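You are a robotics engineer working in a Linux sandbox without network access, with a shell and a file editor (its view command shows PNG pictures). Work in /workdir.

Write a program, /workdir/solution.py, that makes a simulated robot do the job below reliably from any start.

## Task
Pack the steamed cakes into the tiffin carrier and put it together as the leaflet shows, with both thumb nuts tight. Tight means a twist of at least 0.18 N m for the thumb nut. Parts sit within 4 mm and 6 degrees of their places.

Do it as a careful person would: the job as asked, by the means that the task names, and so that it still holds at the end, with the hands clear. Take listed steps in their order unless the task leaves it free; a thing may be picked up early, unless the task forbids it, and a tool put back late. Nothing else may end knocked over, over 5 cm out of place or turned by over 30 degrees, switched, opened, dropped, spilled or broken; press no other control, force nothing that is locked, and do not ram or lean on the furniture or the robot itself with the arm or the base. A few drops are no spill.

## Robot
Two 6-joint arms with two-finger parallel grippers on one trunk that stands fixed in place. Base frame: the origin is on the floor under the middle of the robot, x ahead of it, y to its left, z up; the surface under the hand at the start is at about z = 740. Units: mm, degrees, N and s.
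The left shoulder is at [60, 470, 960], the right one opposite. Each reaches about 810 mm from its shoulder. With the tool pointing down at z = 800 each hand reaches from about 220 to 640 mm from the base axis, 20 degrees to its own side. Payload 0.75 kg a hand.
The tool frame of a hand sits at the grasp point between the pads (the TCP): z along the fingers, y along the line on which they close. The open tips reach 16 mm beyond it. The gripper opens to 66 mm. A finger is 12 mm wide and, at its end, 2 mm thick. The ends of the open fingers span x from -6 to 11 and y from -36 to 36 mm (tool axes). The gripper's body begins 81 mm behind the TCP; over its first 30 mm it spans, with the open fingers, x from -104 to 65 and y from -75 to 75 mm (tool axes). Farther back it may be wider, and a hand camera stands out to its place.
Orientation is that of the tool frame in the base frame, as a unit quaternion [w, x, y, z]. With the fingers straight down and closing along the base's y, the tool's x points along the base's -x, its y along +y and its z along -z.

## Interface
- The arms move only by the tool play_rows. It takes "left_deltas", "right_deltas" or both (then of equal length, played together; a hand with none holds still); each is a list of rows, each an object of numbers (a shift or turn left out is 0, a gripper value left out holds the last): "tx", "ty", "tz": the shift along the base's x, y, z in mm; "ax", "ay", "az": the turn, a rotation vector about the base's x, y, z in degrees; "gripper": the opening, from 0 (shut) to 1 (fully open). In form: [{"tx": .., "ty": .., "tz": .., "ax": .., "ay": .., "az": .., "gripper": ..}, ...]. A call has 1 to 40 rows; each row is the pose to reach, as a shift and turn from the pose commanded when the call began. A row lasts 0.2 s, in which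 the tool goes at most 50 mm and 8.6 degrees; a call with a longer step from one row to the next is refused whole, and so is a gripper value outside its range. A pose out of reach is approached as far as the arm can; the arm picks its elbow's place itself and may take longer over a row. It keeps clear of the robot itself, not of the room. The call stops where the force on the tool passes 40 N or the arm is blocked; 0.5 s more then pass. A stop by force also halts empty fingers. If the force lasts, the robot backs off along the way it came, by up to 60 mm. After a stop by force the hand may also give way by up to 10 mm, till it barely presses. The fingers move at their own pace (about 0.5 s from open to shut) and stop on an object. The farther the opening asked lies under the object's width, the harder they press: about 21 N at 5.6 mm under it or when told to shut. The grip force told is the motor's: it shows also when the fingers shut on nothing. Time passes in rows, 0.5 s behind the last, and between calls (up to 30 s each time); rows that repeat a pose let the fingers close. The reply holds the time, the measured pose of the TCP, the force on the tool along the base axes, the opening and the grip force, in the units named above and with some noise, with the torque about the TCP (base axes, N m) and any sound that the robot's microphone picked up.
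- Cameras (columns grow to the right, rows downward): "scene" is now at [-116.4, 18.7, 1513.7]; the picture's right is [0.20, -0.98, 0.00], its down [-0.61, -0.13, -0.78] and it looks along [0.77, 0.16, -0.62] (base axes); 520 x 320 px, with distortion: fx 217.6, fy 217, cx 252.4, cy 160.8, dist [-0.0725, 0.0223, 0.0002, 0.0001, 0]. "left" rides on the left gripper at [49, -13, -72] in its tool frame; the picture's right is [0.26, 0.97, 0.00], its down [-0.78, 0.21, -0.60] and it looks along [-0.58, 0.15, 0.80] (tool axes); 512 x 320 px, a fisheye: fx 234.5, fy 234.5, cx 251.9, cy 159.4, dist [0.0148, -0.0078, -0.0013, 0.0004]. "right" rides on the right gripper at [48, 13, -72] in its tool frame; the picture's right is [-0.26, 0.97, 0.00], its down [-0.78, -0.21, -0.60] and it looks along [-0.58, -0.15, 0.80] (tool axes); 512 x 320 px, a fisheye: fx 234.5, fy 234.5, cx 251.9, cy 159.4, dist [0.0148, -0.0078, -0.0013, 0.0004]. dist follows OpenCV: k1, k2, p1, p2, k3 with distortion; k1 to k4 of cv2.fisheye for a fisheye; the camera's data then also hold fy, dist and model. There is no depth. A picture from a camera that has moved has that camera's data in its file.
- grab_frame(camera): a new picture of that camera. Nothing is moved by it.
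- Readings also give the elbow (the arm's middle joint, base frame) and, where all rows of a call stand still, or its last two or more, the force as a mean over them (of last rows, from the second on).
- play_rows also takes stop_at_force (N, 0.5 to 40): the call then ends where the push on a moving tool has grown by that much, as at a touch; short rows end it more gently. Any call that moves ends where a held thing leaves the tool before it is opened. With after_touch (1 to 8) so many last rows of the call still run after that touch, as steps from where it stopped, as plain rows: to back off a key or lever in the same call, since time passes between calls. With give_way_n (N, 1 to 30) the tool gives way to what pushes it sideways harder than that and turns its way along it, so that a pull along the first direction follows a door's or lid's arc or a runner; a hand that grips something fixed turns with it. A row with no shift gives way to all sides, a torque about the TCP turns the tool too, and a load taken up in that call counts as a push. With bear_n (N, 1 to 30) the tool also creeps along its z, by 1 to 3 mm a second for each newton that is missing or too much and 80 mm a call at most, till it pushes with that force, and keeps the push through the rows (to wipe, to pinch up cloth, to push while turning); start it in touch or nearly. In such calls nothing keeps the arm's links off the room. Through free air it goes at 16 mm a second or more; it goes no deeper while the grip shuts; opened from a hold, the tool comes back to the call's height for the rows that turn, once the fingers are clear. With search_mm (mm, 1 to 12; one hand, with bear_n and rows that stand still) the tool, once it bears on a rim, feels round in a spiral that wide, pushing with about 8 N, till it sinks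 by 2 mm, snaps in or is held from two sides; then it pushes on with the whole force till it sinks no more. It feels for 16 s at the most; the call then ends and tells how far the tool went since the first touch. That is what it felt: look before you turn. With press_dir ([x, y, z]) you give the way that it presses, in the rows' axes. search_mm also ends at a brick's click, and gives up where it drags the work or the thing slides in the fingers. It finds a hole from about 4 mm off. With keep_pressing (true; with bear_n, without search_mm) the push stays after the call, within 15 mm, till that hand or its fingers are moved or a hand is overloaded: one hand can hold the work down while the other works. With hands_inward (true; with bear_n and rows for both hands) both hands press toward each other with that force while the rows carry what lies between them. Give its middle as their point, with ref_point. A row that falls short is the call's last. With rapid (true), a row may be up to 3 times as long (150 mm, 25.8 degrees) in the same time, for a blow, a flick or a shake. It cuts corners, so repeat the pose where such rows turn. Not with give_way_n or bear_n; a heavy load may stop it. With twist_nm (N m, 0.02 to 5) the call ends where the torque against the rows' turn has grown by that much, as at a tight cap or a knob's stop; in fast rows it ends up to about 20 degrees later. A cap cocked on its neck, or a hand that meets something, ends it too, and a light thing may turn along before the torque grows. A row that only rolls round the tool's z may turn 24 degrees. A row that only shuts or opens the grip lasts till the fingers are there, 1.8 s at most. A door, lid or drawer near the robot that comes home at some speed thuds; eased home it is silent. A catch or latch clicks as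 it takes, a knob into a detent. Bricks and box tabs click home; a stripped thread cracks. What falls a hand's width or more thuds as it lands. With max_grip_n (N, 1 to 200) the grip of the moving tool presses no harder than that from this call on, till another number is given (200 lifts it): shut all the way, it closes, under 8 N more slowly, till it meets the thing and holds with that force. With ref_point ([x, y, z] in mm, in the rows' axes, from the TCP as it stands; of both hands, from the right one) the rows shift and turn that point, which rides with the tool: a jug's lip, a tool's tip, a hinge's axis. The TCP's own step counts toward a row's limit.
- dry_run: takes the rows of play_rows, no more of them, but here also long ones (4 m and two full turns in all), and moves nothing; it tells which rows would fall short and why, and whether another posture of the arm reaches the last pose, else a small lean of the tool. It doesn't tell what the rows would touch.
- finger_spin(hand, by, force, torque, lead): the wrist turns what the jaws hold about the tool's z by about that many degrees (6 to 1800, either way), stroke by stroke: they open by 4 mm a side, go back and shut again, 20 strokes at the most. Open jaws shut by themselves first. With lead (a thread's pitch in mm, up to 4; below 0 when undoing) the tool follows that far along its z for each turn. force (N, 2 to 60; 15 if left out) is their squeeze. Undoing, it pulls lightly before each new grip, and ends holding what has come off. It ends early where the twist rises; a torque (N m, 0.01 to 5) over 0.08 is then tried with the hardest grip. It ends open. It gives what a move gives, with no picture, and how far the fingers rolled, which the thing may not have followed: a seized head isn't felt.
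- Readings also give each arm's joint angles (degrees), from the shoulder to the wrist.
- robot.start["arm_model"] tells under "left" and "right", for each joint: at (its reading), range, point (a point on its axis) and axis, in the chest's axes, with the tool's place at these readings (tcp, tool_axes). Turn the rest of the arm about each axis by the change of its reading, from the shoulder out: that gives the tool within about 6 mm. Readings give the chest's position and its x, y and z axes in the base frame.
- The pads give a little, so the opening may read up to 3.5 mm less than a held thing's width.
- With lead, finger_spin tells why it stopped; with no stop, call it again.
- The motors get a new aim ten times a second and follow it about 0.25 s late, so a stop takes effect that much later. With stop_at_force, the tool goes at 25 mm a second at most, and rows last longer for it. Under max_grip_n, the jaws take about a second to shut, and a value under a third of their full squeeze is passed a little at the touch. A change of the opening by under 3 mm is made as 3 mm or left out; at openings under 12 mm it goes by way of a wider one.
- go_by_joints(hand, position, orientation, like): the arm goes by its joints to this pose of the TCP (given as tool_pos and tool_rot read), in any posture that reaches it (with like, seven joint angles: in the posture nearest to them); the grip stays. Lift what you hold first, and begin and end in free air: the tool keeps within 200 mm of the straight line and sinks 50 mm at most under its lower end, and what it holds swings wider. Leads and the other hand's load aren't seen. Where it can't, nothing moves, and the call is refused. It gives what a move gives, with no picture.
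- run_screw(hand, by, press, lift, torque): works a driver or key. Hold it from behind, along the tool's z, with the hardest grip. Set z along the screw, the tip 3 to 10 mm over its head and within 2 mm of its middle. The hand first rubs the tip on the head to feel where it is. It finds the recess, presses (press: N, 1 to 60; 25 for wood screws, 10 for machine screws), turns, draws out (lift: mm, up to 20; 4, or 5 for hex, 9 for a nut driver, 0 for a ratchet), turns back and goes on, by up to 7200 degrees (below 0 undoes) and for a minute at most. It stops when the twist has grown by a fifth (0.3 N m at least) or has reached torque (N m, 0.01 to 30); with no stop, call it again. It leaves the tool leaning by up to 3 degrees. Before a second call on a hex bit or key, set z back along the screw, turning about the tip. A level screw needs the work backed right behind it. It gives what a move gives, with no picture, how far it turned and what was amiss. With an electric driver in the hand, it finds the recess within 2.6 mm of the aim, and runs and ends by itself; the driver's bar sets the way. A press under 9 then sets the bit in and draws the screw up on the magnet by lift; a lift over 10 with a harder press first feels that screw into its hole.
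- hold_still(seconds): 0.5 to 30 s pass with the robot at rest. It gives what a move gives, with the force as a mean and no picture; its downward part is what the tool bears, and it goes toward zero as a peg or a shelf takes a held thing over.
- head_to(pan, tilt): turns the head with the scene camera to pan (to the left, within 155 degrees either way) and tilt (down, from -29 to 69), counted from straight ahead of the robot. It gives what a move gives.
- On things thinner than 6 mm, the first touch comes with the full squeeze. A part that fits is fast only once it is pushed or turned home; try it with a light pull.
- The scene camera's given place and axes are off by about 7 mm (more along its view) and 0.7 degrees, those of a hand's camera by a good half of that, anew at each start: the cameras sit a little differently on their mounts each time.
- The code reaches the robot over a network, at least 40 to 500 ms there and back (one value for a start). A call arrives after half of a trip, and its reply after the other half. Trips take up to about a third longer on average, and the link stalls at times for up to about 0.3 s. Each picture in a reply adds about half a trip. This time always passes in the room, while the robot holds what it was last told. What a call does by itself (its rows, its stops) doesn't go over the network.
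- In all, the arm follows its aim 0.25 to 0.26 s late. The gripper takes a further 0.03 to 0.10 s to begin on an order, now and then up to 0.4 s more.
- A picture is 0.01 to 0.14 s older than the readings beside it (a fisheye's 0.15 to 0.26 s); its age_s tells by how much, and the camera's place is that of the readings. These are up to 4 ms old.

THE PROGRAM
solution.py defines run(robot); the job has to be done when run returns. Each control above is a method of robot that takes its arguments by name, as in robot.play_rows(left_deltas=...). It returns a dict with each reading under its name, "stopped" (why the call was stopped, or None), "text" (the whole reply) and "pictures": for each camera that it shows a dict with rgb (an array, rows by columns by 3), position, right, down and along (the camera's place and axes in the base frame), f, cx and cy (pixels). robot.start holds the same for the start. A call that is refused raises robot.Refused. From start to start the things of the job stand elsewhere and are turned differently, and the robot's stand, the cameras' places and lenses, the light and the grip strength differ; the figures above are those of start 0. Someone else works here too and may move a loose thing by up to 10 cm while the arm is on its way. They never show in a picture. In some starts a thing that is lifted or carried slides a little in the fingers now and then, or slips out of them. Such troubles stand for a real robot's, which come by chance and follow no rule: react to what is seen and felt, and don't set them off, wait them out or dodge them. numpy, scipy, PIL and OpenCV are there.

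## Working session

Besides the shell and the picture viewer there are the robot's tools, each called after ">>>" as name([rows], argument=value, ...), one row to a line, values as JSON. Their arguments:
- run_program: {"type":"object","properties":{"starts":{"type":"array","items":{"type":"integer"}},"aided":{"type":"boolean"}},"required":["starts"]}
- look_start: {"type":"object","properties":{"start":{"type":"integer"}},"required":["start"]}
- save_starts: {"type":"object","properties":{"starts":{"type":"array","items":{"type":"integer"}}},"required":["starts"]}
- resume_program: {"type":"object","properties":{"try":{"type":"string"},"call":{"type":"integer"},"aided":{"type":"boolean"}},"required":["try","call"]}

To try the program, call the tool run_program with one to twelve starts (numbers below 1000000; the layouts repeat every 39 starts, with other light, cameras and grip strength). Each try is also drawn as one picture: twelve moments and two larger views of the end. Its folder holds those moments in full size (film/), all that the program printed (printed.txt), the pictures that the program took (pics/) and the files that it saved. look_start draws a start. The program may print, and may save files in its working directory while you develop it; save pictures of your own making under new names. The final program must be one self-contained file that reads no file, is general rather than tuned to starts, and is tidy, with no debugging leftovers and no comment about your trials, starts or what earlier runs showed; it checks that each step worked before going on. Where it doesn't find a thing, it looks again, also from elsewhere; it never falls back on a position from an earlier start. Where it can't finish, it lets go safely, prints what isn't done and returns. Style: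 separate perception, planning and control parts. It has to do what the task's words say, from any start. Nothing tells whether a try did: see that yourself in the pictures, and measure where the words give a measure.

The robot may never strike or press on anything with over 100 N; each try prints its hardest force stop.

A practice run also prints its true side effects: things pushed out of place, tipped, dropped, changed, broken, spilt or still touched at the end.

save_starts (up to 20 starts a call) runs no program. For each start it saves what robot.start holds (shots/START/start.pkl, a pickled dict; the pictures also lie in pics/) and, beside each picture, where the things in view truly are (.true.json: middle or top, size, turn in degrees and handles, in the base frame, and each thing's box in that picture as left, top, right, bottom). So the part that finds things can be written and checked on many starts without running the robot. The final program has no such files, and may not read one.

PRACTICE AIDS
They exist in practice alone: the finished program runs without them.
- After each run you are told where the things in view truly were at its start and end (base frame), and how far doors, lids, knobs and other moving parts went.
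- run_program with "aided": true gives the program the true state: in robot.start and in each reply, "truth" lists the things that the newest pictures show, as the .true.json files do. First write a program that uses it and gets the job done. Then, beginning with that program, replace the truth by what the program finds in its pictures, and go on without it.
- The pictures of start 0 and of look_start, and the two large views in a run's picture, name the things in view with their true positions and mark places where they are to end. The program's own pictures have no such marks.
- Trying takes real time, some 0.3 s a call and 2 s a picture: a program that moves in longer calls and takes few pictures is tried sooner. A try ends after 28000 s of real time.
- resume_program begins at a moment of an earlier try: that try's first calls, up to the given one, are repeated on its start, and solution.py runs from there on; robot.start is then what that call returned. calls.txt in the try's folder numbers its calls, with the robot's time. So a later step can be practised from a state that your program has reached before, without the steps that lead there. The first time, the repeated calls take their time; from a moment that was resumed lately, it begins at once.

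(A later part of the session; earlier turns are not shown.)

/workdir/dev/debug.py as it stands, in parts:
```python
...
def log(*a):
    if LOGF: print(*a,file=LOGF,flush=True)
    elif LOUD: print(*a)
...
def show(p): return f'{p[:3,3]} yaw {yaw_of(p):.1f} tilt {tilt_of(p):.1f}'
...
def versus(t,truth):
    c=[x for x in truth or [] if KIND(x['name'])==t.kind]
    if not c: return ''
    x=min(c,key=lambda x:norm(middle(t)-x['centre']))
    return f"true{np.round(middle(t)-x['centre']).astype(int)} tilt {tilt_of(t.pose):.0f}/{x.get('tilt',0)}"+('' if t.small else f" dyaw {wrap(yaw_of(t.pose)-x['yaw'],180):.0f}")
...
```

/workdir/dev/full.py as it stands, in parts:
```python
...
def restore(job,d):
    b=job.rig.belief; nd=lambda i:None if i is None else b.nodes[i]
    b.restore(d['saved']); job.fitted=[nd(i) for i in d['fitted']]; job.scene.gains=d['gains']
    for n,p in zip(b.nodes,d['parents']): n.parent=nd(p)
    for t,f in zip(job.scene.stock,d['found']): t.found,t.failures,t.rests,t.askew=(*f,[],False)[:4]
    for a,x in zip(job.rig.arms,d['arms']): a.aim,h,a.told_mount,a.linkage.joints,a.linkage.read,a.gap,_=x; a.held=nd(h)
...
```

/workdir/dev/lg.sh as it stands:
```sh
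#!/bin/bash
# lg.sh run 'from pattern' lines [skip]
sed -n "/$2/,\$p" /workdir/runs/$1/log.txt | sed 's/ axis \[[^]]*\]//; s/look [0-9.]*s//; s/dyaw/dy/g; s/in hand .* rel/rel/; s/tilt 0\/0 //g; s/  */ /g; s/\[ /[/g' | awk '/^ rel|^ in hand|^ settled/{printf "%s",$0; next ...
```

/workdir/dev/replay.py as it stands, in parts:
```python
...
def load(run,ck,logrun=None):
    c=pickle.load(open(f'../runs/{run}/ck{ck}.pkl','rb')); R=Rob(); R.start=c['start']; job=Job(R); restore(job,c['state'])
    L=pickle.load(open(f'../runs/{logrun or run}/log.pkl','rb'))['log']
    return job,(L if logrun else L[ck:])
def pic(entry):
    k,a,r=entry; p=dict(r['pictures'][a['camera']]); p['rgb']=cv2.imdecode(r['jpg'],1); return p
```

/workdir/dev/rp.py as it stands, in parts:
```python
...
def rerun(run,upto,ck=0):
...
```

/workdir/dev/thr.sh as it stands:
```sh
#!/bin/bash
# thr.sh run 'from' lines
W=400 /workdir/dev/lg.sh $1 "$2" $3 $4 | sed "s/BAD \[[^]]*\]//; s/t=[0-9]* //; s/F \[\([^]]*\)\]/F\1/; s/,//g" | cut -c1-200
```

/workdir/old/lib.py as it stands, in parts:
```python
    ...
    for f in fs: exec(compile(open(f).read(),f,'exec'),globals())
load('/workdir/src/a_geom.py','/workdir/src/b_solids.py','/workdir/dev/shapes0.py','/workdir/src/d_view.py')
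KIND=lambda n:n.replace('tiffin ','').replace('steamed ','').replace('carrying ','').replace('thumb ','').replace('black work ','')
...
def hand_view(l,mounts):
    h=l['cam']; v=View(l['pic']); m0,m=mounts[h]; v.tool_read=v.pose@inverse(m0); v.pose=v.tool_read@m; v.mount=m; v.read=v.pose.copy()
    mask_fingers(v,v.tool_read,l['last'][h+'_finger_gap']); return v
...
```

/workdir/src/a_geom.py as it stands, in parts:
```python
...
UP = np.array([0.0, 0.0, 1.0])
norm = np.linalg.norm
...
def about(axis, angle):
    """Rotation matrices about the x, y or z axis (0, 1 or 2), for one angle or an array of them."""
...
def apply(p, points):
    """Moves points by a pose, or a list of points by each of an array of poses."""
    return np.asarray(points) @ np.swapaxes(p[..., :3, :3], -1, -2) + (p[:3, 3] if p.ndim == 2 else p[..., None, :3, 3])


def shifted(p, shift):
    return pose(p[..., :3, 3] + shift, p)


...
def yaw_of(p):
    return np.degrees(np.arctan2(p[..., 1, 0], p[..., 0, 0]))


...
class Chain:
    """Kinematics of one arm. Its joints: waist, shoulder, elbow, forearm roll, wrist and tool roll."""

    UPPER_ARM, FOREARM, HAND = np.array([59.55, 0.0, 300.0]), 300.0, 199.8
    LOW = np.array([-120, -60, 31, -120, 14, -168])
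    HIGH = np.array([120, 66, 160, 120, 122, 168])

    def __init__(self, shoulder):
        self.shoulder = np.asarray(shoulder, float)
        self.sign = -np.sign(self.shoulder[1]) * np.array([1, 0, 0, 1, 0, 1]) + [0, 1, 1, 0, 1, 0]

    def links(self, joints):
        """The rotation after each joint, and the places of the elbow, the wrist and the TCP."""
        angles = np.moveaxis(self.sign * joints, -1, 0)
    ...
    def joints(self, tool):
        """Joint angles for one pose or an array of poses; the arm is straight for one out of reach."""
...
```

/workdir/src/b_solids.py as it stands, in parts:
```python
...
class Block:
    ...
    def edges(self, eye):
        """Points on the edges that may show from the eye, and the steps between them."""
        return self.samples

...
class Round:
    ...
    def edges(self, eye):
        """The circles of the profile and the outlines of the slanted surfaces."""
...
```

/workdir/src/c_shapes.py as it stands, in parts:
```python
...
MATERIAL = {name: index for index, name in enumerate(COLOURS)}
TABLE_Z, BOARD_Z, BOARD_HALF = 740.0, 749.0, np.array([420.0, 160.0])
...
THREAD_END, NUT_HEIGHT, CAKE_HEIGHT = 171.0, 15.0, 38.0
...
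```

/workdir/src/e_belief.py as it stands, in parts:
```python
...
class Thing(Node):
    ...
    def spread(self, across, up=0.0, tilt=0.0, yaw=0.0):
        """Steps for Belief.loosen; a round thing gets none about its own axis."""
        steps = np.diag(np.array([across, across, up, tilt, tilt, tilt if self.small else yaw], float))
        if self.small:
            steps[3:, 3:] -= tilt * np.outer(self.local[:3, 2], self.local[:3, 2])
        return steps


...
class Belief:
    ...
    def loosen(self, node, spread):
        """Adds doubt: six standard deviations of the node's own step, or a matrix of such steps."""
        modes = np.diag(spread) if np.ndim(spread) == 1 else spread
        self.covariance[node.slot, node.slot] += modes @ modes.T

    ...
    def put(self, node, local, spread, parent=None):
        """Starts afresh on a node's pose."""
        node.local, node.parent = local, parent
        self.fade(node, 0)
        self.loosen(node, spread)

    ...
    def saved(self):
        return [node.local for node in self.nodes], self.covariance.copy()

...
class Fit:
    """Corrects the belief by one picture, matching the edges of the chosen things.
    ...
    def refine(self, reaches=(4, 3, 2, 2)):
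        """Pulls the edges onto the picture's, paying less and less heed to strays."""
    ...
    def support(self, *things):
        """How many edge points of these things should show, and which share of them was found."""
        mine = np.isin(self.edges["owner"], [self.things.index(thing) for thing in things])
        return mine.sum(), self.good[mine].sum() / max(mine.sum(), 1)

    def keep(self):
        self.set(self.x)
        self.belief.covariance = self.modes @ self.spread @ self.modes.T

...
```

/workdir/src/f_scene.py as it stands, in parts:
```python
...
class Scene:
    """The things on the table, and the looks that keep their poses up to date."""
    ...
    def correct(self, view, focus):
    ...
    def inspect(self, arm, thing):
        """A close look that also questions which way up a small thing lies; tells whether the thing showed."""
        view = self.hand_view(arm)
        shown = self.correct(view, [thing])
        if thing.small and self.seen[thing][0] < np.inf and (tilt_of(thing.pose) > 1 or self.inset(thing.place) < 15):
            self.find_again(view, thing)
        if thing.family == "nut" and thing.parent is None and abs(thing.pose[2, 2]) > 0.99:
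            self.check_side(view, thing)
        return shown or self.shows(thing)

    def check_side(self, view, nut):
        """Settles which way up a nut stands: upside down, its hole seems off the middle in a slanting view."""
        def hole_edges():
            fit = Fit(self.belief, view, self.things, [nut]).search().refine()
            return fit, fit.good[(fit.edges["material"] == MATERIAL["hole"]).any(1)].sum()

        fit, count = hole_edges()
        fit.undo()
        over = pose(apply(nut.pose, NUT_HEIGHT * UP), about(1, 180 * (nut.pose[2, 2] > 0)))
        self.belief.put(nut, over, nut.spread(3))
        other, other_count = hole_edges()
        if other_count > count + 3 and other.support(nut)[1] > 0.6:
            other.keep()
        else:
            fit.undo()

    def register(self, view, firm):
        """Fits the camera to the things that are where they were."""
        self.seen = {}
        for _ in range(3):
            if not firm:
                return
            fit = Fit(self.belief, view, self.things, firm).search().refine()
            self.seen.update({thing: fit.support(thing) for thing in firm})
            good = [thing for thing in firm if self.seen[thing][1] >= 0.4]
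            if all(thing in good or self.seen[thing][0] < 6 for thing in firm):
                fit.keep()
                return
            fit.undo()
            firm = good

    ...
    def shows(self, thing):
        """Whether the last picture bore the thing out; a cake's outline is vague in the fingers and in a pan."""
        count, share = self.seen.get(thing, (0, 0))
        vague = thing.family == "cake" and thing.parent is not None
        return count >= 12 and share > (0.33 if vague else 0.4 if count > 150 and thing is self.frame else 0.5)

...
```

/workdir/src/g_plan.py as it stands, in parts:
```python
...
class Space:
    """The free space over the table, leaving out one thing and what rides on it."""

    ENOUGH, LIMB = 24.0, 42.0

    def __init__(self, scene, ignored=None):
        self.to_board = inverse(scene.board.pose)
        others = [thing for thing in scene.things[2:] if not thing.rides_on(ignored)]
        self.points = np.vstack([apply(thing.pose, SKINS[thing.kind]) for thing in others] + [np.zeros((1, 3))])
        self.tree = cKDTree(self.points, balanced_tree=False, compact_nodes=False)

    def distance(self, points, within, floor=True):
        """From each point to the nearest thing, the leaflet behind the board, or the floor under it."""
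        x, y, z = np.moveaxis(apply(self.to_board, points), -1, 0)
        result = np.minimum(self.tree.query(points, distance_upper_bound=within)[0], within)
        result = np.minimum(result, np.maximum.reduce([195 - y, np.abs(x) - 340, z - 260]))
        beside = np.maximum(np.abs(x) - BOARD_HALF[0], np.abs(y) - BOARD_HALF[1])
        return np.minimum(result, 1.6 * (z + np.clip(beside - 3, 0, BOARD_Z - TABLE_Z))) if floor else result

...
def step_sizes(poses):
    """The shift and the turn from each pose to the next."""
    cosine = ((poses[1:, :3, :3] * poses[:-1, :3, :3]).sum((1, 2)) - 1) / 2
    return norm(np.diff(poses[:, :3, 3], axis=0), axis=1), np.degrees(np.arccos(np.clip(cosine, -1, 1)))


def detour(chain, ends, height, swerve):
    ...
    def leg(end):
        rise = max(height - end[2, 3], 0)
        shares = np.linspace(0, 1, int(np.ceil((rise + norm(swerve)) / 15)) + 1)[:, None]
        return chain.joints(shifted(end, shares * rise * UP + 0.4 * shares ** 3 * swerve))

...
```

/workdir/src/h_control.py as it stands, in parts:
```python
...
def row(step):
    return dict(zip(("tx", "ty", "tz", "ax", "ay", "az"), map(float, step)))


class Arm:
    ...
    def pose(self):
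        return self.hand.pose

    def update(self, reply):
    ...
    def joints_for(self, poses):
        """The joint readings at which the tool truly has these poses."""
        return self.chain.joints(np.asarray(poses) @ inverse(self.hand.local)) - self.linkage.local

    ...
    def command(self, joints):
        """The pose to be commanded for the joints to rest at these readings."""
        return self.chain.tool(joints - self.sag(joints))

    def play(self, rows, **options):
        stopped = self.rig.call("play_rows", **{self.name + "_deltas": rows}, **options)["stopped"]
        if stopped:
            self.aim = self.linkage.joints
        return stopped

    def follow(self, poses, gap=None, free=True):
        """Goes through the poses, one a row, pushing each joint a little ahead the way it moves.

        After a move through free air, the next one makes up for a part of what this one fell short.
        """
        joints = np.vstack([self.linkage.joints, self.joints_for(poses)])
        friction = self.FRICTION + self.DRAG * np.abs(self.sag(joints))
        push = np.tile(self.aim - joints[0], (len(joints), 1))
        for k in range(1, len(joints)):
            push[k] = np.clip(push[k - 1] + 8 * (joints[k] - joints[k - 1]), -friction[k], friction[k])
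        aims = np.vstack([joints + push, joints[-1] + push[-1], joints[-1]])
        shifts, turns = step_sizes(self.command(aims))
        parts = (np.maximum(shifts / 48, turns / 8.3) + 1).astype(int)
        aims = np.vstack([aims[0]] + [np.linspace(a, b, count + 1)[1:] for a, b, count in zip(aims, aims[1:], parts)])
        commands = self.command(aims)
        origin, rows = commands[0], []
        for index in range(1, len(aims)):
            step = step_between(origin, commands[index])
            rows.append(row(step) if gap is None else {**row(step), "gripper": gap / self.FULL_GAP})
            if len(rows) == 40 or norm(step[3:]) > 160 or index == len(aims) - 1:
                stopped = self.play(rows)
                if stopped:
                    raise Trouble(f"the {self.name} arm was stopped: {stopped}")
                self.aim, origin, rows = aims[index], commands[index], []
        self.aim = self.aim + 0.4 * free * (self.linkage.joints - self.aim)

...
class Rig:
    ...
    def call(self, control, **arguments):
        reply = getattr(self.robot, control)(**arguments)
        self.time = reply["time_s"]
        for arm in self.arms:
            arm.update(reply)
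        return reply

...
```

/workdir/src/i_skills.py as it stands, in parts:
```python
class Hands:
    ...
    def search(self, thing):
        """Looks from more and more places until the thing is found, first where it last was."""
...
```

```bash
cd /workdir; grep -n "PRINT\|^==" runs/025_start154/log.txt | cut -c1-140 | head -50; echo; grep -n "PRINT" runs/025_start147/log.txt | cut -c1-140 | head -30
```

```text
1:== find the things [0] t=0
42:== put the green pan on the frame [39] t=109
81:PRINT Trying again: the green pan does not go down the rods.
245:== bring the frame within reach [261] t=468
317:== put a green cake in the green pan [334] t=600
336:== put a green cake in the green pan [350] t=629
367:== put the yellow pan on the frame [384] t=705
421:PRINT Trying again: the yellow pan does not go down the rods.
452:== put a brown cake in the yellow pan [474] t=875
471:== put a brown cake in the yellow pan [493] t=913
501:== put the pink pan on the frame [526] t=993
525:== put a pink cake in the pink pan [548] t=1030
544:== put a pink cake in the pink pan [565] t=1066
585:== put the cover on [613] t=1168
607:== put the handle on [633] t=1202
635:PRINT Trying again: the handle does not sit right.
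657:== screw a thumb nut on [679] t=1270
713:PRINT Trying again: the nut does not go down the rods.
825:== screw a thumb nut on [954] t=1635
890:== tighten the thumb nuts [1115] t=1860
938:PRINT The carrier is packed and put together, and both thumb nuts are tight.
939:PRINT robot 1952s real 4677s cpu 231s calls 1173 gp/l:7 gp/l:7 gp/l:7 gp/l:8 han/l:6 nut/l:9 nut/l:9 haul(-150,0,0) haul(-15,0,-0) reach

177:PRINT Trying again: the yellow pan does not go down the rods.
394:PRINT Trying again: the handle does not sit right.
435:PRINT Trying again: the handle does not go down the rods.
465:PRINT Trying again: the nut is not where it was.
472:PRINT Trying again: the fingers missed the nut.
481:PRINT Trying again: row 3 steps farther than a row can; nothing moved.
503:PRINT Trying again: the nut is not where it was.
526:PRINT Trying again: the fingers missed the nut.
527:PRINT Stopped: the fingers missed the nut. Not done: screw a thumb nut on; screw a thumb nut on; tighten the thumb nuts.
528:PRINT robot 1220s real 2600s cpu 361s calls 526 haul(0,75,-0) reach528 gc/l:8 gc/r:11 yp/r:9 yp/l:8 bc/r:8 pc/r:9 han/l:6
```

```bash
cd /workdir; dev/thr.sh 025_start154 'put the green pan' 34; echo ......; dev/thr.sh 025_start154 'put the yellow pan' 44
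```

```text
== put the green pan on the frame [39] t=109
 PLAN green pan [643.7 412.6 749. ] yaw -90.5 tilt 0.0 left pick -> seat [616.9 191.8 765. ] yaw 90.3 tilt 0.0 cost 2.9 lean 30>30 (0.2s)
 [41] green pan 658 0.60 true[14 3 0] dy 0;  settled [-1.7 -0.2 -0.5 -0.2 0.1 -0.1]
 TAKE green pan True gap 3.5
 [45] green pan 631 0.86 true[11 3 2] tilt 1/1 dy -1;  in hand [-17.6 60.8 34.6] gap 3.4
 PLAN green pan [636.7 407.4 776.6] yaw -88.0 tilt 1.2 left held -> seat [617.3 191. 765. ] yaw -89.6 tilt 0.0 cost 2.2 lean 29>29 (0.0s)
 -- fit [45]
 [47] frame 73 0.79 true[17 5 0] dy 0; green pan 634 0.85 true[14 4 2] tilt 1/2 dy -0;  rel [0.6 -2. 194.7] yaw 0.4 tilt 1.0 F-5.7 4.1 -6.0
 [49] frame 68 0.87 true[17 5 0] dy 0; green pan 629 0.83 true[14 3 2] tilt 0/1 dy -0;  rel [0.2 0.7 147.1] yaw 0.3 tilt 0.2 F9.9 -6.7 -0.2 settled [-0.4 1.5 -1.3 0.2 0.2 0.1]
 [53] frame 77 0.81 true[17 5 0] dy 0; green pan 650 0.84 true[13 3 2] tilt 2/1 dy 0;  rel [-0.3 6.5 143. ] yaw 0.7 tilt 2.2 F4.4 -3.1 2.0
 [55] frame 67 0.85 true[17 5 0] dy 0; green pan 656 0.82 true[13 3 2] tilt 2/1 dy -0;  rel [1. 4.3 142.7] yaw 0.4 tilt 1.7 F3.7 -2.6 2.4
 [57] frame 77 0.87 true[17 5 0] dy 0; green pan 648 0.83 true[14 4 2] tilt 2/1 dy 1;  rel [2. 5.8 153.5] yaw 0.3 tilt 1.6 F7.3 -5.3 -0.5 settled [-0.2 -0.7 2.1 -0.3 -0.2 0.1]
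 [61] frame 77 0.87 true[17 5 0] dy 0; green pan 674 0.81 true[14 4 2] tilt 3/3 dy 1;  rel [0.9 8.5 142.8] yaw 1.2 tilt 3.5 F0.4 -0.9 3.1
 [63] frame 65 0.98 true[17 5 0] dy 0; green pan 674 0.81 true[14 4 1] tilt 1/0 dy 1;  rel [0.8 3.8 142.3] yaw 0.2 tilt 1.0 F-2.7 2.5 -0.2
 [65] frame 69 0.87 true[16 5 0] dy 0; green pan 661 0.80 true[14 3 1] tilt 1/1 dy 0;  rel [1.4 5. 148.4] yaw -0.1 tilt 1.3 F2.6 -1.0 -1.9 settled [-0.3 1. 0.7 0.2 0.1 0.1]
 [69] frame 69 0.90 true[16 5 0] dy 0; green pan 669 0.79 true[14 4 1] tilt 2/1 dy 0;  rel [-0.1 6.2 142. ] yaw 0.7 tilt 1.9 F7.5 -5.5 4.9
 [71] frame 65 0.97 true[16 5 0] dy 0; green pan 673 0.78 true[14 4 1] tilt 1/1 dy 1;  rel [0.5 3.3 142. ] yaw 0.4 tilt 1.5 F5.7 -3.4 2.3
 [73] frame 68 0.93 true[16 5 0] dy 0; green pan 665 0.78 true[14 4 2] tilt 1/1 dy 1;  rel [1.3 4.2 152.6] yaw 0.3 tilt 1.4 F8.6 -4.7 -1.1 settled [0.4 -0.3 1.3 -0.1 -0.1 0. ]
 [77] frame 73 0.93 true[16 5 0] dy 0; green pan 675 0.76 true[14 4 1] tilt 4/3 dy -0;  rel [-0.1 8.6 142.3] yaw 0.6 tilt 3.8 F3.2 -2.5 3.7
 [79] frame 62 1.00 true[16 5 0] dy 0; green pan 678 0.79 true[15 4 1] tilt 1/0 dy -0;  rel [0.3 4.3 141.7] yaw 0.6 tilt 1.2 F-8.0 4.6 0.3
PRINT Trying again: the green pan does not go down the rods.
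 PLAN green pan [619.5 190. 890.5] yaw -89.0 tilt 1.2 left held -> park [651.1 471. 749. ] yaw -45.0 tilt 0.0 cost 7.2 lean 21>20 (0.1s)
 [83] green pan 661 0.86 true[13 5 2] tilt 1/2 dy 1;  in hand [-11.6 60.6 38.3] gap 2.9 settled [-0.5 -0. 0.1 -0. -0. 0.1]
 [88] green pan 683 0.70 true[14 5 0] dy 1; 
 PLAN green pan [653.8 472.1 749. ] yaw -44.4 tilt 0.0 left pick -> seat [615.3 190.2 765. ] yaw 90.5 tilt 0.0 cost 3.4 lean 30>30 (0.1s)
 [90] green pan 718 0.85 true[14 5 0] dy 0;  settled [-0.4 -0.1 1.6 -0.1 -0.3 -0.1]
 TAKE green pan True gap 3.2
 [94] green pan 613 0.87 true[13 5 1] tilt 1/0 dy 0;  in hand [-19.5 60.5 38.3] gap 3.2
 PLAN green pan [653.1 474.4 778.1] yaw -42.8 tilt 0.9 left held -> seat [615.3 190.4 765. ] yaw -89.5 tilt 0.0 cost 1.9 lean 30>29 (0.0s)
 -- fit [94]
 [96] frame 78 0.81 true[15 5 0] dy 0; green pan 614 0.85 true[14 3 1] tilt 0/1 dy 1;  rel [1.3 -2.2 201.2] yaw 0.3 tilt 0.2 F7.8 -5.6 1.5
 [98] frame 68 0.84 true[15 5 0] dy 0; green pan 617 0.85 true[13 3 1] tilt 0/1 dy 1;  rel [-1.6 1.9 146.6] yaw 0.3 tilt 0.2 F1.2 -1.2 -2.2 settled [0.4 0.7 -0.2 0.1 0. -0. ]
 [102] frame 72 0.89 true[15 5 0] dy 0; green pan 652 0.84 true[14 4 1] tilt 4/3 dy 0;  rel [-0.1 7.3 142.4] yaw 1.2 tilt 4.0 F5.5 -4.7 3.2
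 [104] frame 66 0.94 true[15 5 0] dy 0; green pan 650 0.84 true[14 3 0] tilt 1/1 dy 1;  rel [0.5 3.9 141.5] yaw 0.3 tilt 1.2 F-1.9 1.1 1.2
......
== put the yellow pan on the frame [384] t=705
 PLAN yellow pan [638.7 -31. 749. ] yaw -90.0 tilt 0.0 right pick -> park [599.4 39.3 749. ] yaw 90.0 tilt 0.0 cost 58.8 lean 54>54 (0.3s)
 [387] yellow pan 545 0.74 true[11 3 0] dy 2;  settled [-0.4 -0.8 -0.7 -0. -0.3 0.2]
 TAKE yellow pan True gap 8.2
 [391] yellow pan 420 0.64 true[8 3 1] tilt 1/2 dy 1;  in hand [-35.7 60.8 23.1] gap 7.2
 PLAN yellow pan [632.8 -31.6 770. ] yaw -88.8 tilt 0.8 right held -> park [598.5 37.9 749. ] yaw -90.0 tilt 0.0 cost 46.9 lean 54>54 (0.2s)
 [393] yellow pan 418 0.66 true[10 2 1] tilt 1/2 dy 1;  in hand [-35.7 60.6 23. ] gap 7.2 settled [0.1 -0.3 -0.5 -0.3 -0.3 0.2]
 [398] yellow pan 373 0.59 true[9 1 0] dy -0; 
 PLAN yellow pan [601.4 39.5 749. ] yaw -91.2 tilt 0.0 left pick -> park [637.3 197.7 749. ] yaw -105.0 tilt 0.0 cost 14.0 lean 30>30 (0.4s)
 [401] yellow pan 558 0.85 true[12 1 0] dy 0;  settled [0.5 1.2 1.8 -0.1 -0.4 -0. ]
 TAKE yellow pan True gap 4.7
 [405] yellow pan 674 0.89 true[11 2 1] dy -0;  in hand [-17.4 -60.1 41.2] gap 4.7
 PLAN yellow pan [602.4 36.5 777.9] yaw -94.3 tilt 0.5 left held -> seat [464.5 191.4 815. ] yaw -87.9 tilt 0.0 cost 4.1 lean 30>29 (0.0s)
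 -- fit [405]
 [407] frame 0 0.00 true[12 -1 0] dy 0; yellow pan 675 0.91 true[10 0 1] tilt 0/1 dy 0;  rel [3.6 1.2 198.3] yaw -0.0 tilt 0.2 F3.4 -4.1 -0.6
 [409] frame 5 0.20 true[12 0 0] dy 0; yellow pan 675 0.91 true[10 0 1] tilt 0/1 dy 0;  rel [-0.6 -1.2 148.6] yaw 0.1 tilt 0.2 F1.1 -2.6 -0.8 settled [-0.2 0.7 0.7 0.1 -0.1 0.2]
 [413] frame 8 0.62 true[12 0 0] dy 0; yellow pan 668 0.93 true[10 0 0] tilt 3/3 dy 1;  rel [1.8 4.2 141.2] yaw 0.8 tilt 3.4 F-4.3 1.2 2.9
 [415] frame 13 0.31 true[12 0 0] dy 0; yellow pan 680 0.91 true[11 1 1] tilt 5/5 dy 0;  rel [0.8 3.2 140. ] yaw -0.7 tilt 5.3 F-2.0 0.7 0.8
 [417] frame 0 0.00 true[12 0 0] dy 0; yellow pan 681 0.90 true[11 0 1] tilt 4/4 dy 0;  rel [0.7 -4.1 141.8] yaw 0.1 tilt 3.6 F2.1 -0.3 -3.7 settled [2. -1.5 3.2 -0.3 -0.2 0.2]
 [421] frame 10 0.80 true[12 1 0] dy 0; yellow pan 671 0.91 true[11 0 0] tilt 3/2 dy 0;  rel [1.8 3.3 141. ] yaw 0.3 tilt 2.8 F-2.7 2.1 1.8
 [423] frame 17 0.29 true[12 1 0] dy 0; yellow pan 681 0.91 true[10 0 0] tilt 5/4 dy 0;  rel [1.4 2.8 140.1] yaw -0.9 tilt 4.8 F-3.5 2.6 0.0
 [425] frame 0 0.00 true[12 1 0] dy 0; yellow pan 681 0.91 true[10 0 0] tilt 2/2 dy 0;  rel [0.6 -2.7 145.9] yaw 0.1 tilt 2.2 F-2.1 2.1 -4.8 settled [0.6 0.4 0.6 0.1 0.1 -0. ]
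 [428] frame 11 0.82 true[12 1 0] dy 0; yellow pan 680 0.92 true[10 0 0] tilt 3/2 dy 1;  rel [2.6 5.7 141. ] yaw -0.3 tilt 2.6 F1.5 0.3 0.6
 [430] frame 7 0.14 true[12 1 0] dy 0; yellow pan 699 0.91 true[11 0 1] tilt 4/3 dy 0;  rel [1.2 3.9 140.6] yaw -1.7 tilt 3.7 F-5.2 3.4 -1.7
 [432] frame 0 0.00 true[12 1 0] dy 0; yellow pan 679 0.93 true[11 0 1] tilt 1/2 dy 1;  rel [-0.5 -2.4 146.8] yaw 0.6 tilt 1.3 F0.4 -1.5 -3.1 settled [0.1 0.3 1.2 0. -0.2 0.2]
 [436] frame 8 0.62 true[12 1 0] dy 0; yellow pan 685 0.91 true[11 0 0] tilt 3/3 dy 0;  rel [1.8 3.5 140.4] yaw 0.0 tilt 3.2 F-2.7 1.8 5.2
 [438] frame 12 0.33 true[12 1 0] dy 0; yellow pan 671 0.91 true[11 1 1] tilt 2/3 dy 0;  rel [0.7 -2. 131.6] yaw 0.1 tilt 2.4 F-5.6 4.0 -2.3
 [440] frame 44 0.64 true[12 1 0] dy 1; yellow pan 680 0.90 true[10 0 0] tilt 5/4 dy 0;  rel [2.3 4.8 125.1] yaw -0.5 tilt 5.0 F1.1 0.2 2.1
 [442] frame 22 0.68 true[12 2 0] dy 1; yellow pan 690 0.89 true[11 0 0] tilt 2/1 dy 0;  rel [2.9 2.2 124.8] yaw -0.7 tilt 2.4 F-4.8 3.7 2.2
PRINT Trying again: the yellow pan does not go down the rods.
 PLAN yellow pan [467. 189.2 873.7] yaw -87.9 tilt 2.4 left held -> park [637.1 197.6 749. ] yaw -105.0 tilt 0.0 cost 8.2 lean 24>24 (0.4s)
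 [446] yellow pan 678 0.90 true[10 1 1] tilt 7/8 dy 0;  in hand [-12.5 -60.3 41.2] gap 4.4 settled [-0.3 -0.3 0.2 -0.1 0.1 -0. ]
 [451] yellow pan 648 0.92 true[11 2 0] dy 1; 
 PLAN yellow pan [637.3 197.8 749. ] yaw -104.4 tilt 0.0 left pick -> seat [465.2 191.2 815. ] yaw 92.6 tilt 0.0 cost 4.4 lean 30>30 (0.1s)
 [454] yellow pan 698 0.84 true[12 2 0] dy 0;  settled [-0.8 -0.8 1.6 0. 0.2 0. ]
 TAKE yellow pan True gap 3.2
 [458] yellow pan 623 0.79 true[11 2 1] tilt 1/1 dy 0;  in hand [-18.8 61.1 37.9] gap 3.1
 PLAN yellow pan [637.4 200.4 775.6] yaw -102.6 tilt 0.9 left held -> seat [465.6 191.1 815. ] yaw -87.5 tilt 0.0 cost 1.6 lean 29>30 (0.0s)
 -- fit [458]
 [460] frame 139 0.91 true[12 1 0] dy 1; yellow pan 619 0.78 true[11 0 0] tilt 0/1 dy 1;  rel [0.8 2.9 202.1] yaw -0.0 tilt 0.3 F3.6 -3.6 -0.4
 [462] frame 139 0.90 true[12 1 0] dy 0; yellow pan 618 0.79 true[11 0 0] dy -0;  rel [0.5 1.5 148.3] yaw 0.5 tilt 0.2 F-0.2 0.7 -1.6 settled [0.1 -0.3 0.1 -0. -0.1 0.1]
 [465] frame 172 0.84 true[11 1 0] dy 0; yellow pan 626 0.79 true[11 1 0] tilt 1/0 dy 0;  rel [1.5 0.9 136.2] yaw 0.2 tilt 1.1 F1.5 -2.3 -0.2
 [467] frame 148 0.69 true[11 1 0] dy 0; yellow pan 616 0.79 true[11 1 -1] tilt 1/2 dy 1;  rel [-1.1 -0.7 130.4] yaw 0.5 tilt 1.2 F-3.1 3.2 -3.2
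 [469] frame 189 0.76 true[11 1 0] dy 0; yellow pan 608 0.76 true[11 1 -1] tilt 0/1 dy 0;  rel [0.6 -0.8 116. ] yaw 0.1 tilt 0.2 F2.6 -3.0 -2.0
```

```bash
cd /workdir; python3 - <<'E'
import pickle
for r in ['025_start122','025_start118']:
    d=pickle.load(open(f'/workdir/runs/{r}/log.pkl','rb'))
    n=0
    for i,(k,a,x) in enumerate(d['log']):
        t=x.get('text','')
        if 'out of reach' in t:
            n+=1
            if n<8: print(r,i+1,len(a.get('left_deltas',a.get('right_deltas',[]))),[l for l in t.split('\n') if 'out of reach' in l][0][45:230], round(x['time_s']-d['log'][i-1][2]['time_s'],1))
print([ (j['range']) for j in d['start']['arm_model']['left']['joints']] if 'joints' in d['start']['arm_model']['left'] else d['start']['arm_model']['left']['range'])
E
cat dev/replay.py dev/rp.py dev/lib.py
```

```text
from lib import *
exec(open('/workdir/dev/full.py').read().split('def run(robot)')[0],globals())
class Rob:
    Refused=Exception; n=0; t=0; truth=None
def load(run,ck,logrun=None):
    c=pickle.load(open(f'../runs/{run}/ck{ck}.pkl','rb')); R=Rob(); R.start=c['start']; job=Job(R); restore(job,c['state'])
    L=pickle.load(open(f'../runs/{logrun or run}/log.pkl','rb'))['log']
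    return job,(L if logrun else L[ck:])
def pic(entry):
    k,a,r=entry; p=dict(r['pictures'][a['camera']]); p['rgb']=cv2.imdecode(r['jpg'],1); return p
from replay import *
class Stop(BaseException): pass
class Again:
    class Refused(Exception): pass
    def __init__(s,run,upto,n=0):
        d=pickle.load(open(f'/workdir/runs/{run}/log.pkl','rb')); s.start=d['start']; s.L=d['log']; s.n=n; s.upto=upto; s.t=0; s.truth=s.start.get('truth'); s.reply={}
    def __getattr__(s,k):
        if k.startswith('__'): raise AttributeError(k)
        def g(**a):
            if s.n>=s.upto: s.asked=(k,a); raise Stop
            kk,aa,r=s.L[s.n]
            if kk!=k: print('DIVERGED at',s.n+1,k,kk); raise Stop
            s.n+=1; s.truth=r.get('truth') or s.truth; s.t=r.get('time_s',s.t); r=dict(r)
            if k=='grab_frame': r['pictures']={a['camera']:pic(s.L[s.n-1])}
            else: s.reply=r
            return r
        return g
def rerun(run,upto,ck=0):
    R=Again(run,upto,ck); job=Job(R); first=0
    if ck:
        c=pickle.load(open(f'/workdir/runs/{run}/ck{ck}.pkl','rb')); restore(job,c['state']); first=c['step']
    try:
        for i,(w,f) in enumerate(job.steps()):
            if i>=first: log('==',w); f()
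    except Stop: pass
    return job,R
import sys,pickle,json,glob,os
for f in sorted(glob.glob('/workdir/src/*.py'))+['/workdir/dev/debug.py']: exec(compile(open(f).read(),f,'exec'),globals())
def layout(s):
    return sum([json.load(open(f'/workdir/shots/{s}/pics/000_{c}.true.json'))['things'] for c in('scene','left','right')],[])
class Still:
    Refused=Exception
    def __init__(s,n): s.start=pickle.load(open(f'/workdir/shots/{n}/start.pkl','rb')); s.start['truth']=layout(n)
def sheet(ims,cols,name='/workdir/v/a.png'):
    ims=list(ims)
    while len(ims)%cols: ims.append(ims[0]*0)
    cv2.imwrite(name,np.vstack([np.hstack(ims[i:i+cols]) for i in range(0,len(ims),cols)]))Traceback (most recent call last):
  File "<stdin>", line 9, in <module>
KeyError: 'time_s'
```

```bash
cd /workdir; python3 - <<'E'
import pickle
for r in ['025_start122','025_start118']:
    d=pickle.load(open(f'/workdir/runs/{r}/log.pkl','rb'))
    n=0;t0=0
    for i,(k,a,x) in enumerate(d['log']):
        t=x.get('text','')
        if 'out of reach' in t:
            n+=1
            if n<8: print(r,i+1,len(a.get('left_deltas',a.get('right_deltas',[]))),[l for l in t.split('\n') if 'out of reach' in l][0][55:230], round(x['time_s']-t0,1))
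        t0=x.get('time_s',t0)
m=d['start']['arm_model']['left']; print(m['range'])
E
```

```text
025_start122 315 22 n: row 19 (row 19: the arm would meet the robot's body; short by 31.0 mm and 0.0 degrees) 5.6
025_start122 317 13 n: row 3 (row 3: the arm would meet the robot's body; short by 9.0 mm and 1.0 degrees) 2.4
025_start122 318 11 n: row 6 (row 6: the arm would meet the robot's body; short by 10.0 mm and 1.0 degrees) 2.0
025_start122 319 11 n: row 6 (row 6: the arm would meet the robot's body; short by 12.0 mm and 1.0 degrees) 1.9
025_start122 326 28 n: row 14 (row 14: the arm would meet the robot's body; short by 2.0 mm and 7.0 degrees) 5.1
025_start122 328 23 n: row 17 (row 17: the arm would meet the robot's body; short by 3.0 mm and 8.0 degrees) 5.5
025_start122 330 25 n: row 11 (row 11: the arm would meet the robot's body; short by 1.0 mm and 4.0 degrees) 4.3
025_start118 505 28 n: row 25 (row 25: the arm would meet the robot's body; short by 1.0 mm and 5.0 degrees) 7.7
[[-175.0, 175.0], [-104.0, 70.0], [0.0, 0.0], [2.0, 178.0], [-175.0, 175.0], [-105.0, 126.0], [-175.0, 175.0]]
```

```bash
cd /workdir; python3 - <<'E'
import re
def sub(f,a,b):
    s=open(f).read(); assert s.count(a)==1,(f,a,s.count(a)); open(f,'w').write(s.replace(a,b))
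sub('src/a_geom.py',"HIGH = np.array([120, 66, 160, 120, 122, 168])","HIGH = np.array([120, 66, 153, 120, 122, 168])")
sub('src/g_plan.py',"        return chain.joints(shifted(end, shares * rise * UP + 0.4 * shares ** 3 * swerve))",
"        return np.unwrap(chain.joints(shifted(end, shares * rise * UP + 0.4 * shares ** 3 * swerve)), period=360, axis=0)")
sub('src/g_plan.py',"    ENOUGH, LIMB = 24.0, 42.0\n","    ENOUGH, LIMB = 24.0, 42.0\n    TRUNK = 200.0, 828.0    # how far ahead and up the robot's own stand keeps its arms off\n")
sub('src/g_plan.py','''        """From each point to the nearest thing, the leaflet behind the board, or the floor under it."""''','''        """From each point to the nearest thing, the leaflet behind the board, the robot's stand, or the floor."""''')
sub('src/g_plan.py',"        beside = np.maximum(np.abs(x) - BOARD_HALF[0], np.abs(y) - BOARD_HALF[1])\n",
"        result = np.minimum(result, (points[..., ::2] - self.TRUNK).max(-1))\n        beside = np.maximum(np.abs(x) - BOARD_HALF[0], np.abs(y) - BOARD_HALF[1])\n")
sub('src/h_control.py','''        stopped = self.rig.call("play_rows", **{self.name + "_deltas": rows}, **options)["stopped"]
''','''        """Plays rows; tells why they were not played to their end, if so."""
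        reply = self.rig.call("play_rows", **{self.name + "_deltas": rows}, **options)
        stopped = reply["stopped"] or ("out of reach" if "hand out of reach" in reply["text"] else None)
''')
sub('src/h_control.py',"        joints = np.vstack([self.linkage.joints, self.joints_for(poses)])\n","        joints = np.unwrap(np.vstack([self.linkage.joints, self.joints_for(poses)]), period=360, axis=0)\n")
sub('src/h_control.py','''        aims = np.vstack([joints + push, joints[-1] + push[-1], joints[-1]])
        shifts, turns = step_sizes(self.command(aims))
        parts = (np.maximum(shifts / 48, turns / 8.3) + 1).astype(int)
        aims = np.vstack([aims[0]] + [np.linspace(a, b, count + 1)[1:] for a, b, count in zip(aims, aims[1:], parts)])
        commands = self.command(aims)
''','''        aims = self.subdivided(np.vstack([joints + push, joints[-1] + push[-1], joints[-1]]))
        commands = self.command(aims)
''')
sub('src/h_control.py','''    def follow(self, poses, gap=None, free=True):''','''    def subdivided(self, aims):
        """The aims with more put in between, so that no step is too long for a row."""
        shifts, turns = step_sizes(self.command(aims))
        parts = (np.maximum(shifts / 48, turns / 8.3) + 1).astype(int)
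        if parts.max() == 1:
            return aims
        return self.subdivided(np.vstack([aims[0]] + [np.linspace(a, b, count + 1)[1:]
                                                      for a, b, count in zip(aims, aims[1:], parts)]))

    def follow(self, poses, gap=None, free=True):''')
sub('src/f_scene.py','''        if thing.family == "nut" and thing.parent is None and abs(thing.pose[2, 2]) > 0.99:
            self.check_side(view, thing)
        return shown or self.shows(thing)
''','''        if thing.parent is None and thing.family == "nut" and abs(thing.pose[2, 2]) > 0.99:
            over = pose(apply(thing.pose, NUT_HEIGHT * UP), about(1, 180 * (thing.pose[2, 2] > 0)))
            self.question(view, thing, [over], "hole")
        if thing.parent is None and thing.family in ("pan", "cover") and self.evidence(view, thing, "steel")[1] < 0.6:
            self.question(view, thing, thing.pose @ pose(rotation=about(2, np.arange(15, 180, 15))), "steel")
        return shown or self.shows(thing)
''')
s=open('src/f_scene.py').read()
i=s.index("    def check_side(self"); j=s.index("    def register(self")
s=s[:i]+'''    def evidence(self, view, thing, material, at=None):
        """Fits the thing from its pose or another; gives how many edges of a material are found, their share, and the fit."""
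        before = self.belief.saved()
        if at is not None:
            self.belief.put(thing, at, thing.spread(3, yaw=6))
        fit = Fit(self.belief, view, self.things, [thing]).search().refine()
        self.belief.restore(before)
        found = fit.good[(fit.edges["material"] == MATERIAL[material]).any(1)]
        return found.sum(), found.sum() / max(len(found), 15), fit

    def question(self, view, thing, rivals, material):
        """Takes on a rival pose if it suits the edges of a telling material better.

        The lugs tell how a round part is turned, and the hole which way up a nut stands.
        """
        count, _, fit = max((self.evidence(view, thing, material, at) for at in rivals), key=lambda entry: entry[0])
        if count > 1.2 * self.evidence(view, thing, material)[0] + 3 and fit.support(thing)[1] > 0.6:
            fit.keep()
            self.seen[thing] = fit.support(thing)

'''+s[j:]
open('src/f_scene.py','w').write(s)
E
cat > dev/t18.py <<'E'
from rp import *
import sys
LOUD=True; DRAW=False
_ev=Scene.evidence
def ev(self,view,thing,material,at=None):
    r=_ev(self,view,thing,material,at); print('    EV',thing.kind,material,None if at is None else round(float(yaw_of(at))),r[0],round(r[1],2),r[2].support(thing)); return r
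Scene.evidence=ev
run_,upto,ck=sys.argv[1],int(sys.argv[2]),int(sys.argv[3])
job,R=rerun(run_,upto,ck)
print([(t.kind,show(t.pose),versus(t,R.truth)) for t in job.scene.things if t.kind==sys.argv[4]])
E
cd dev; sed -i 's/^LOUD=True; DRAW=False/import replay as _r; _r.LOUD=True; _r.DRAW=False; import lib as _l; _l.LOUD=True; _l.DRAW=False/' t18.py; OMP_NUM_THREADS=1 python3 t18.py 025_start135 349 346 cover | cut -c1-200
```

```text
== put the cover on
  PLAN cover [ 399.6 -115.6  749. ] yaw -128.8 tilt 0.0 left pick -> seat [540.4 317.9 915. ] yaw 86.6 tilt 0.0 cost 8.1 lean 36>36 (0.2s)
  [349] t=715 look 0.2s cover 340 0.63 true[ 4 -6  0] tilt 0/0 dyaw 36; 
    EV cover steel None 33 0.27 (np.int64(341), np.float64(0.6304985337243402))
    EV cover steel -113 24 0.25 (np.int64(306), np.float64(0.6895424836601307))
    EV cover steel -98 17 0.27 (np.int64(274), np.float64(0.7627737226277372))
    EV cover steel -83 22 0.34 (np.int64(275), np.float64(0.7781818181818182))
    EV cover steel -68 26 0.28 (np.int64(299), np.float64(0.7123745819397993))
    EV cover steel -53 38 0.32 (np.int64(315), np.float64(0.6984126984126984))
    EV cover steel -38 41 0.38 (np.int64(304), np.float64(0.7335526315789473))
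    EV cover steel -23 38 0.37 (np.int64(299), np.float64(0.7224080267558528))
    EV cover steel -8 35 0.42 (np.int64(289), np.float64(0.7474048442906575))
    EV cover steel 7 35 0.7 (np.int64(269), np.float64(0.8773234200743495))
    EV cover steel 22 35 0.7 (np.int64(269), np.float64(0.8773234200743495))
    EV cover steel 37 20 0.26 (np.int64(294), np.float64(0.717687074829932))
    EV cover steel None 33 0.27 (np.int64(341), np.float64(0.6304985337243402))
[('cover', '[ 400.  -115.5  749. ] yaw -128.4 tilt 0.0', 'true[ 4 -6  0] tilt 0/0 dyaw 36')]
```

```bash
cd /workdir; python3 - <<'E'
def sub(f,a,b):
    s=open(f).read(); assert s.count(a)==1,(f,a,s.count(a)); open(f,'w').write(s.replace(a,b))
sub('src/f_scene.py','''        """Fits the thing from its pose or another; gives how many edges of a material are found, their share, and the fit."""''','''        """Fits the thing from its pose or another; gives the share of a material's edges that are found, and the fit."""''')
sub('src/f_scene.py',"        return found.sum(), found.sum() / max(len(found), 15), fit\n","        return found.sum() / max(len(found), 15), fit\n")
sub('src/f_scene.py','''        count, _, fit = max((self.evidence(view, thing, material, at) for at in rivals), key=lambda entry: entry[0])
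        if count > 1.2 * self.evidence(view, thing, material)[0] + 3 and fit.support(thing)[1] > 0.6:
''','''        share, fit = max((self.evidence(view, thing, material, at) for at in rivals), key=lambda entry: entry[0])
        if share > self.evidence(view, thing, material)[0] + 0.2 and fit.support(thing)[1] > 0.6:
''')
sub('src/f_scene.py','self.evidence(view, thing, "steel")[1] < 0.6','self.evidence(view, thing, "steel")[0] < 0.55')
sub('dev/t18.py',"r[0],round(r[1],2),r[2].support(thing)","round(r[0],2),(r[1].edges['material']==MATERIAL[material]).any(1).sum(),r[1].support(thing)")
E
cd dev;  OMP_NUM_THREADS=1 python3 t18.py 025_start135 349 346 cover | tail -2| cut -c1-200; cat t11.py t12.py | head -40; ls ../runs/021_start19/ck*|tr '\n' ' '
```

```text
  PLAN cover [ 400.1 -115.4  749. ] yaw 14.0 tilt 0.0 left pick -> seat [540.4 317.8 915. ] yaw 86.6 tilt 0.0 cost 7.6 lean 36>36 (0.1s)
[('cover', '[ 400.1 -115.4  749. ] yaw 14.0 tilt 0.0', 'true[ 4 -6  0] tilt 0/0 dyaw -2')]
from lib import *
DRAW=False
class S(Still):
    n=0;t=0;truth=None
for s in map(int,sys.argv[1:]):
    R=S(s); job=Job(R); sc=job.scene; st=R.start; t0=time.process_time()
    if not sc.find_board(st['pictures']['scene']): print(s,'no board'); continue
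    for a in job.rig.arms: sc.find_mount(a,st['pictures'][a.name])
    T=st['truth']; b=[t for t in T if 'board' in t['name']][0]; out=[]; b0=(sc.board.place-b['centre'])[:2]
    for a in job.rig.arms:
        sc.look(a,picture=st['pictures'][a.name]); c,sh=sc.seen[sc.board]
        # how well the true layout, moved as the board is, fits this camera
        view=sc.last; ch=sc.board.pose@inverse(flat_pose(*b['centre'][:2],749,b['yaw']+180*round((-90-b['yaw'])/180)))
        errs=[min((norm(middle(t)[:2]-apply(ch,np.array(x['centre'],float))[:2]) for x in T if KIND(x['name'])==t.kind),default=0) for t in sc.things[2:]]
        out.append(f'{a.name[0]} {c:3.0f} {sh:.2f} n{len(errs)} err {np.median(errs) if errs else 0:.0f}/{max(errs,default=0):.0f} turn {norm(step_between(a.linkage.read,a.pose)[3:]):.1f}')
        if os.environ.get('DRAW'): cv2.imwrite(f'/tmp/o{s}{a.name[0]}.jpg',overlay(view,sc.things,1))
    print(s,b0.round(0),(sc.board.place-b['centre'])[:2].round(0),' | '.join(out),f'{time.process_time()-t0:.0f}s',flush=True)
from lib import *
DRAW=False
class S(Still):
    n=0;t=0;truth=None
if os.environ.get('X'): exec(open(os.environ['X']).read())
bad=0;res=[]
for s in map(int,sys.argv[1:]):
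    R=S(s); job=Job(R); sc=job.scene; st=R.start
    T=st['truth']; b=[t for t in T if 'board' in t['name']]
    if not b: continue
    b=b[0]; out=[]; f=f'/tmp/pre{s}.pkl'
    if os.path.exists(f): restore_=pickle.load(open(f,'rb')); job.rig.belief.restore(restore_); sc.accept(sc.board)
    else:
        sc.find_board(st['pictures']['scene'])
        for a in job.rig.arms: sc.find_mount(a,st['pictures'][a.name])
        pickle.dump(job.rig.belief.saved(),open(f,'wb'))
    t0=time.process_time(); worst=0
    for a in job.rig.arms:
        view=sc.hand_view(a,st['pictures'][a.name]); sc.register(view,[sc.board]); c,sh=sc.seen[sc.board]
        ch=sc.board.pose@inverse(flat_pose(*b['centre'][:2],749,b['yaw']+180*round((-90-b['yaw'])/180)))
        J=[x for x in json.load(open(f'/workdir/shots/{s}/pics/000_{a.name}.true.json'))['things'] if ('cake' in x['name'] or 'nut' in x['name']) and x.get('box')]
        e=[norm(view.project(apply(ch,np.array(x['centre'],float)))-(np.array(x['box'][:2])+x['box'][2:])/2) for x in J]
        e=np.median(e) if e else 0; worst=max(worst,e); res.append(e)
../runs/021_start19/ck0.pkl ../runs/021_start19/ck1011.pkl ../runs/021_start19/ck127.pkl ../runs/021_start19/ck1271.pkl ../runs/021_start19/ck143.pkl ../runs/021_start19/ck1532.pkl ../runs/021_start19/ck156.pkl ../runs/021_start19/ck162.pkl ../runs/021_start19/ck174.pkl ../runs/021_start19/ck1793.pkl ../runs/021_start19/ck197.pkl ../runs/021_start19/ck2055.pkl ../runs/021_start19/ck211.pkl ../runs/021_start19/ck2315.pkl ../runs/021_start19/ck233.pkl ../runs/021_start19/ck248.pkl ../runs/021_start19/ck255.pkl ../runs/021_start19/ck2576.pkl ../runs/021_start19/ck265.pkl ../runs/021_start19/ck2835.pkl ../runs/021_start19/ck288.pkl ../runs/021_start19/ck298.pkl ../runs/021_start19/ck304.pkl ../runs/021_start19/ck3097.pkl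 ../runs/021_start19/ck32.pkl ../runs/021_start19/ck3358.pkl ../runs/021_start19/ck3622.pkl ../runs/021_start19/ck38.pkl ../runs/021_start19/ck39.pkl ../runs/021_start19/ck390.pkl ../runs/021_start19/ck405.pkl ../runs/021_start19/ck417.pkl ../runs/021_start19/ck428.pkl ../runs/021_start19/ck450.pkl ../runs/021_start19/ck460.pkl ../runs/021_start19/ck468.pkl ../runs/021_start19/ck479.pkl ../runs/021_start19/ck485.pkl ../runs/021_start19/ck499.pkl ../runs/021_start19/ck507.pkl ../runs/021_start19/ck516.pkl ../runs/021_start19/ck637.pkl ../runs/021_start19/ck683.pkl ../runs/021_start19/ck693.pkl ../runs/021_start19/ck740.pkl ../runs/021_start19/ck749.pkl 
```

```bash
cd /workdir/dev; cat > t19.py <<'E'
# nut side check on single looks: state from the checkpoint right after the take
from replay import *
import lib as _l; _l.DRAW=False
_ev=Scene.evidence
def ev(self,view,thing,material,at=None):
    r=_ev(self,view,thing,material,at); print('    EV',thing.kind,material,at is not None,round(r[0],2),(r[1].edges['material']==MATERIAL[material]).any(1).sum(),r[1].support(thing)); return r
Scene.evidence=ev
run,ck,n=sys.argv[1],int(sys.argv[2]),int(sys.argv[3])
job,L=load(run,ck); sc=job.scene; arm=job.rig.left
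for i,e in enumerate(L[:n-ck]):
    if e[0]!='grab_frame':
        for a in job.rig.arms: a.update(e[2])
    elif e[1]['camera']=='left':
        v=sc.hand_view(arm,pic(e)); T=e[2].get('truth')
        if i==n-ck-1:
            t=min((t for t in sc.things if t.kind=='nut'),key=lambda t:norm(t.place-arm.pose[:3,3]))
            job.rig.belief.loosen(t,t.spread(4)); sc.correct(v,[t]); print(show(t.pose),versus(t,T))
            for _ in range(2):
                over=pose(apply(t.pose,NUT_HEIGHT*UP),about(1,180*(t.pose[2,2]>0))); sc.question(v,t,[over],'hole'); print(show(t.pose),versus(t,T))
        else: sc.correct(v,[])
E
grep -n "^  \[67[0-9]\]\|^  \[73[0-9]\]" ../runs/021_start19/log.txt | cut -c1-150; OMP_NUM_THREADS=1 python3 t19.py 021_start19 637 679;  OMP_NUM_THREADS=1 python3 t19.py 021_start19 693 736
```

```text
563:  [670] t=1160 look 0.3s nut 60 0.68 true[-2 -1  0] tilt 1/179; 
566:  [672] t=1166 look 0.1s nut 58 0.67 true[-3 -1 -1] tilt 0/180; 
569:  [677] t=1173 look 0.1s nut 63 0.97 true[-3  0  0] tilt 0/180; 
571:  [679] t=1177 look 0.2s nut 80 0.91 true[-3 -1  0] tilt 0/180; 
625:  [734] t=1322 look 0.2s nut 69 0.93 true[-2  0  0] tilt 0/180; 
627:  [736] t=1325 look 0.2s nut 79 0.89 true[-2  0  0] tilt 0/180; 
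[561.2 572.7 762.8] yaw -179.2 tilt 178.2 true[-4  1 -1] tilt 178/180
    EV nut hole True 0.2 10 (np.int64(79), np.float64(0.8987341772151899))
    EV nut hole False 0.67 10 (np.int64(62), np.float64(0.9838709677419355))
[561.2 572.7 762.8] yaw -179.2 tilt 178.2 true[-4  1 -1] tilt 178/180
    EV nut hole True 0.2 10 (np.int64(79), np.float64(0.8987341772151899))
    EV nut hole False 0.67 10 (np.int64(62), np.float64(0.9838709677419355))
[561.2 572.7 762.8] yaw -179.2 tilt 178.2 true[-4  1 -1] tilt 178/180
[496.  172.2 930. ] yaw -92.7 tilt 0.0 true[ -36 -149    7] tilt 0/0
    EV nut hole True 0.0 0 (np.int64(0), np.float64(0.0))
    EV nut hole False 0.0 0 (np.int64(0), np.float64(0.0))
[ 76.  -0. 181.] yaw 10.0 tilt 0.0 true[-253 -107 -568] tilt 0/180
    EV nut hole True 0.0 0 (np.int64(0), np.float64(0.0))
    EV nut hole False 0.0 0 (np.int64(0), np.float64(0.0))
[ 76.  -0. 181.] yaw 10.0 tilt 0.0 true[-253 -107 -568] tilt 0/180
```

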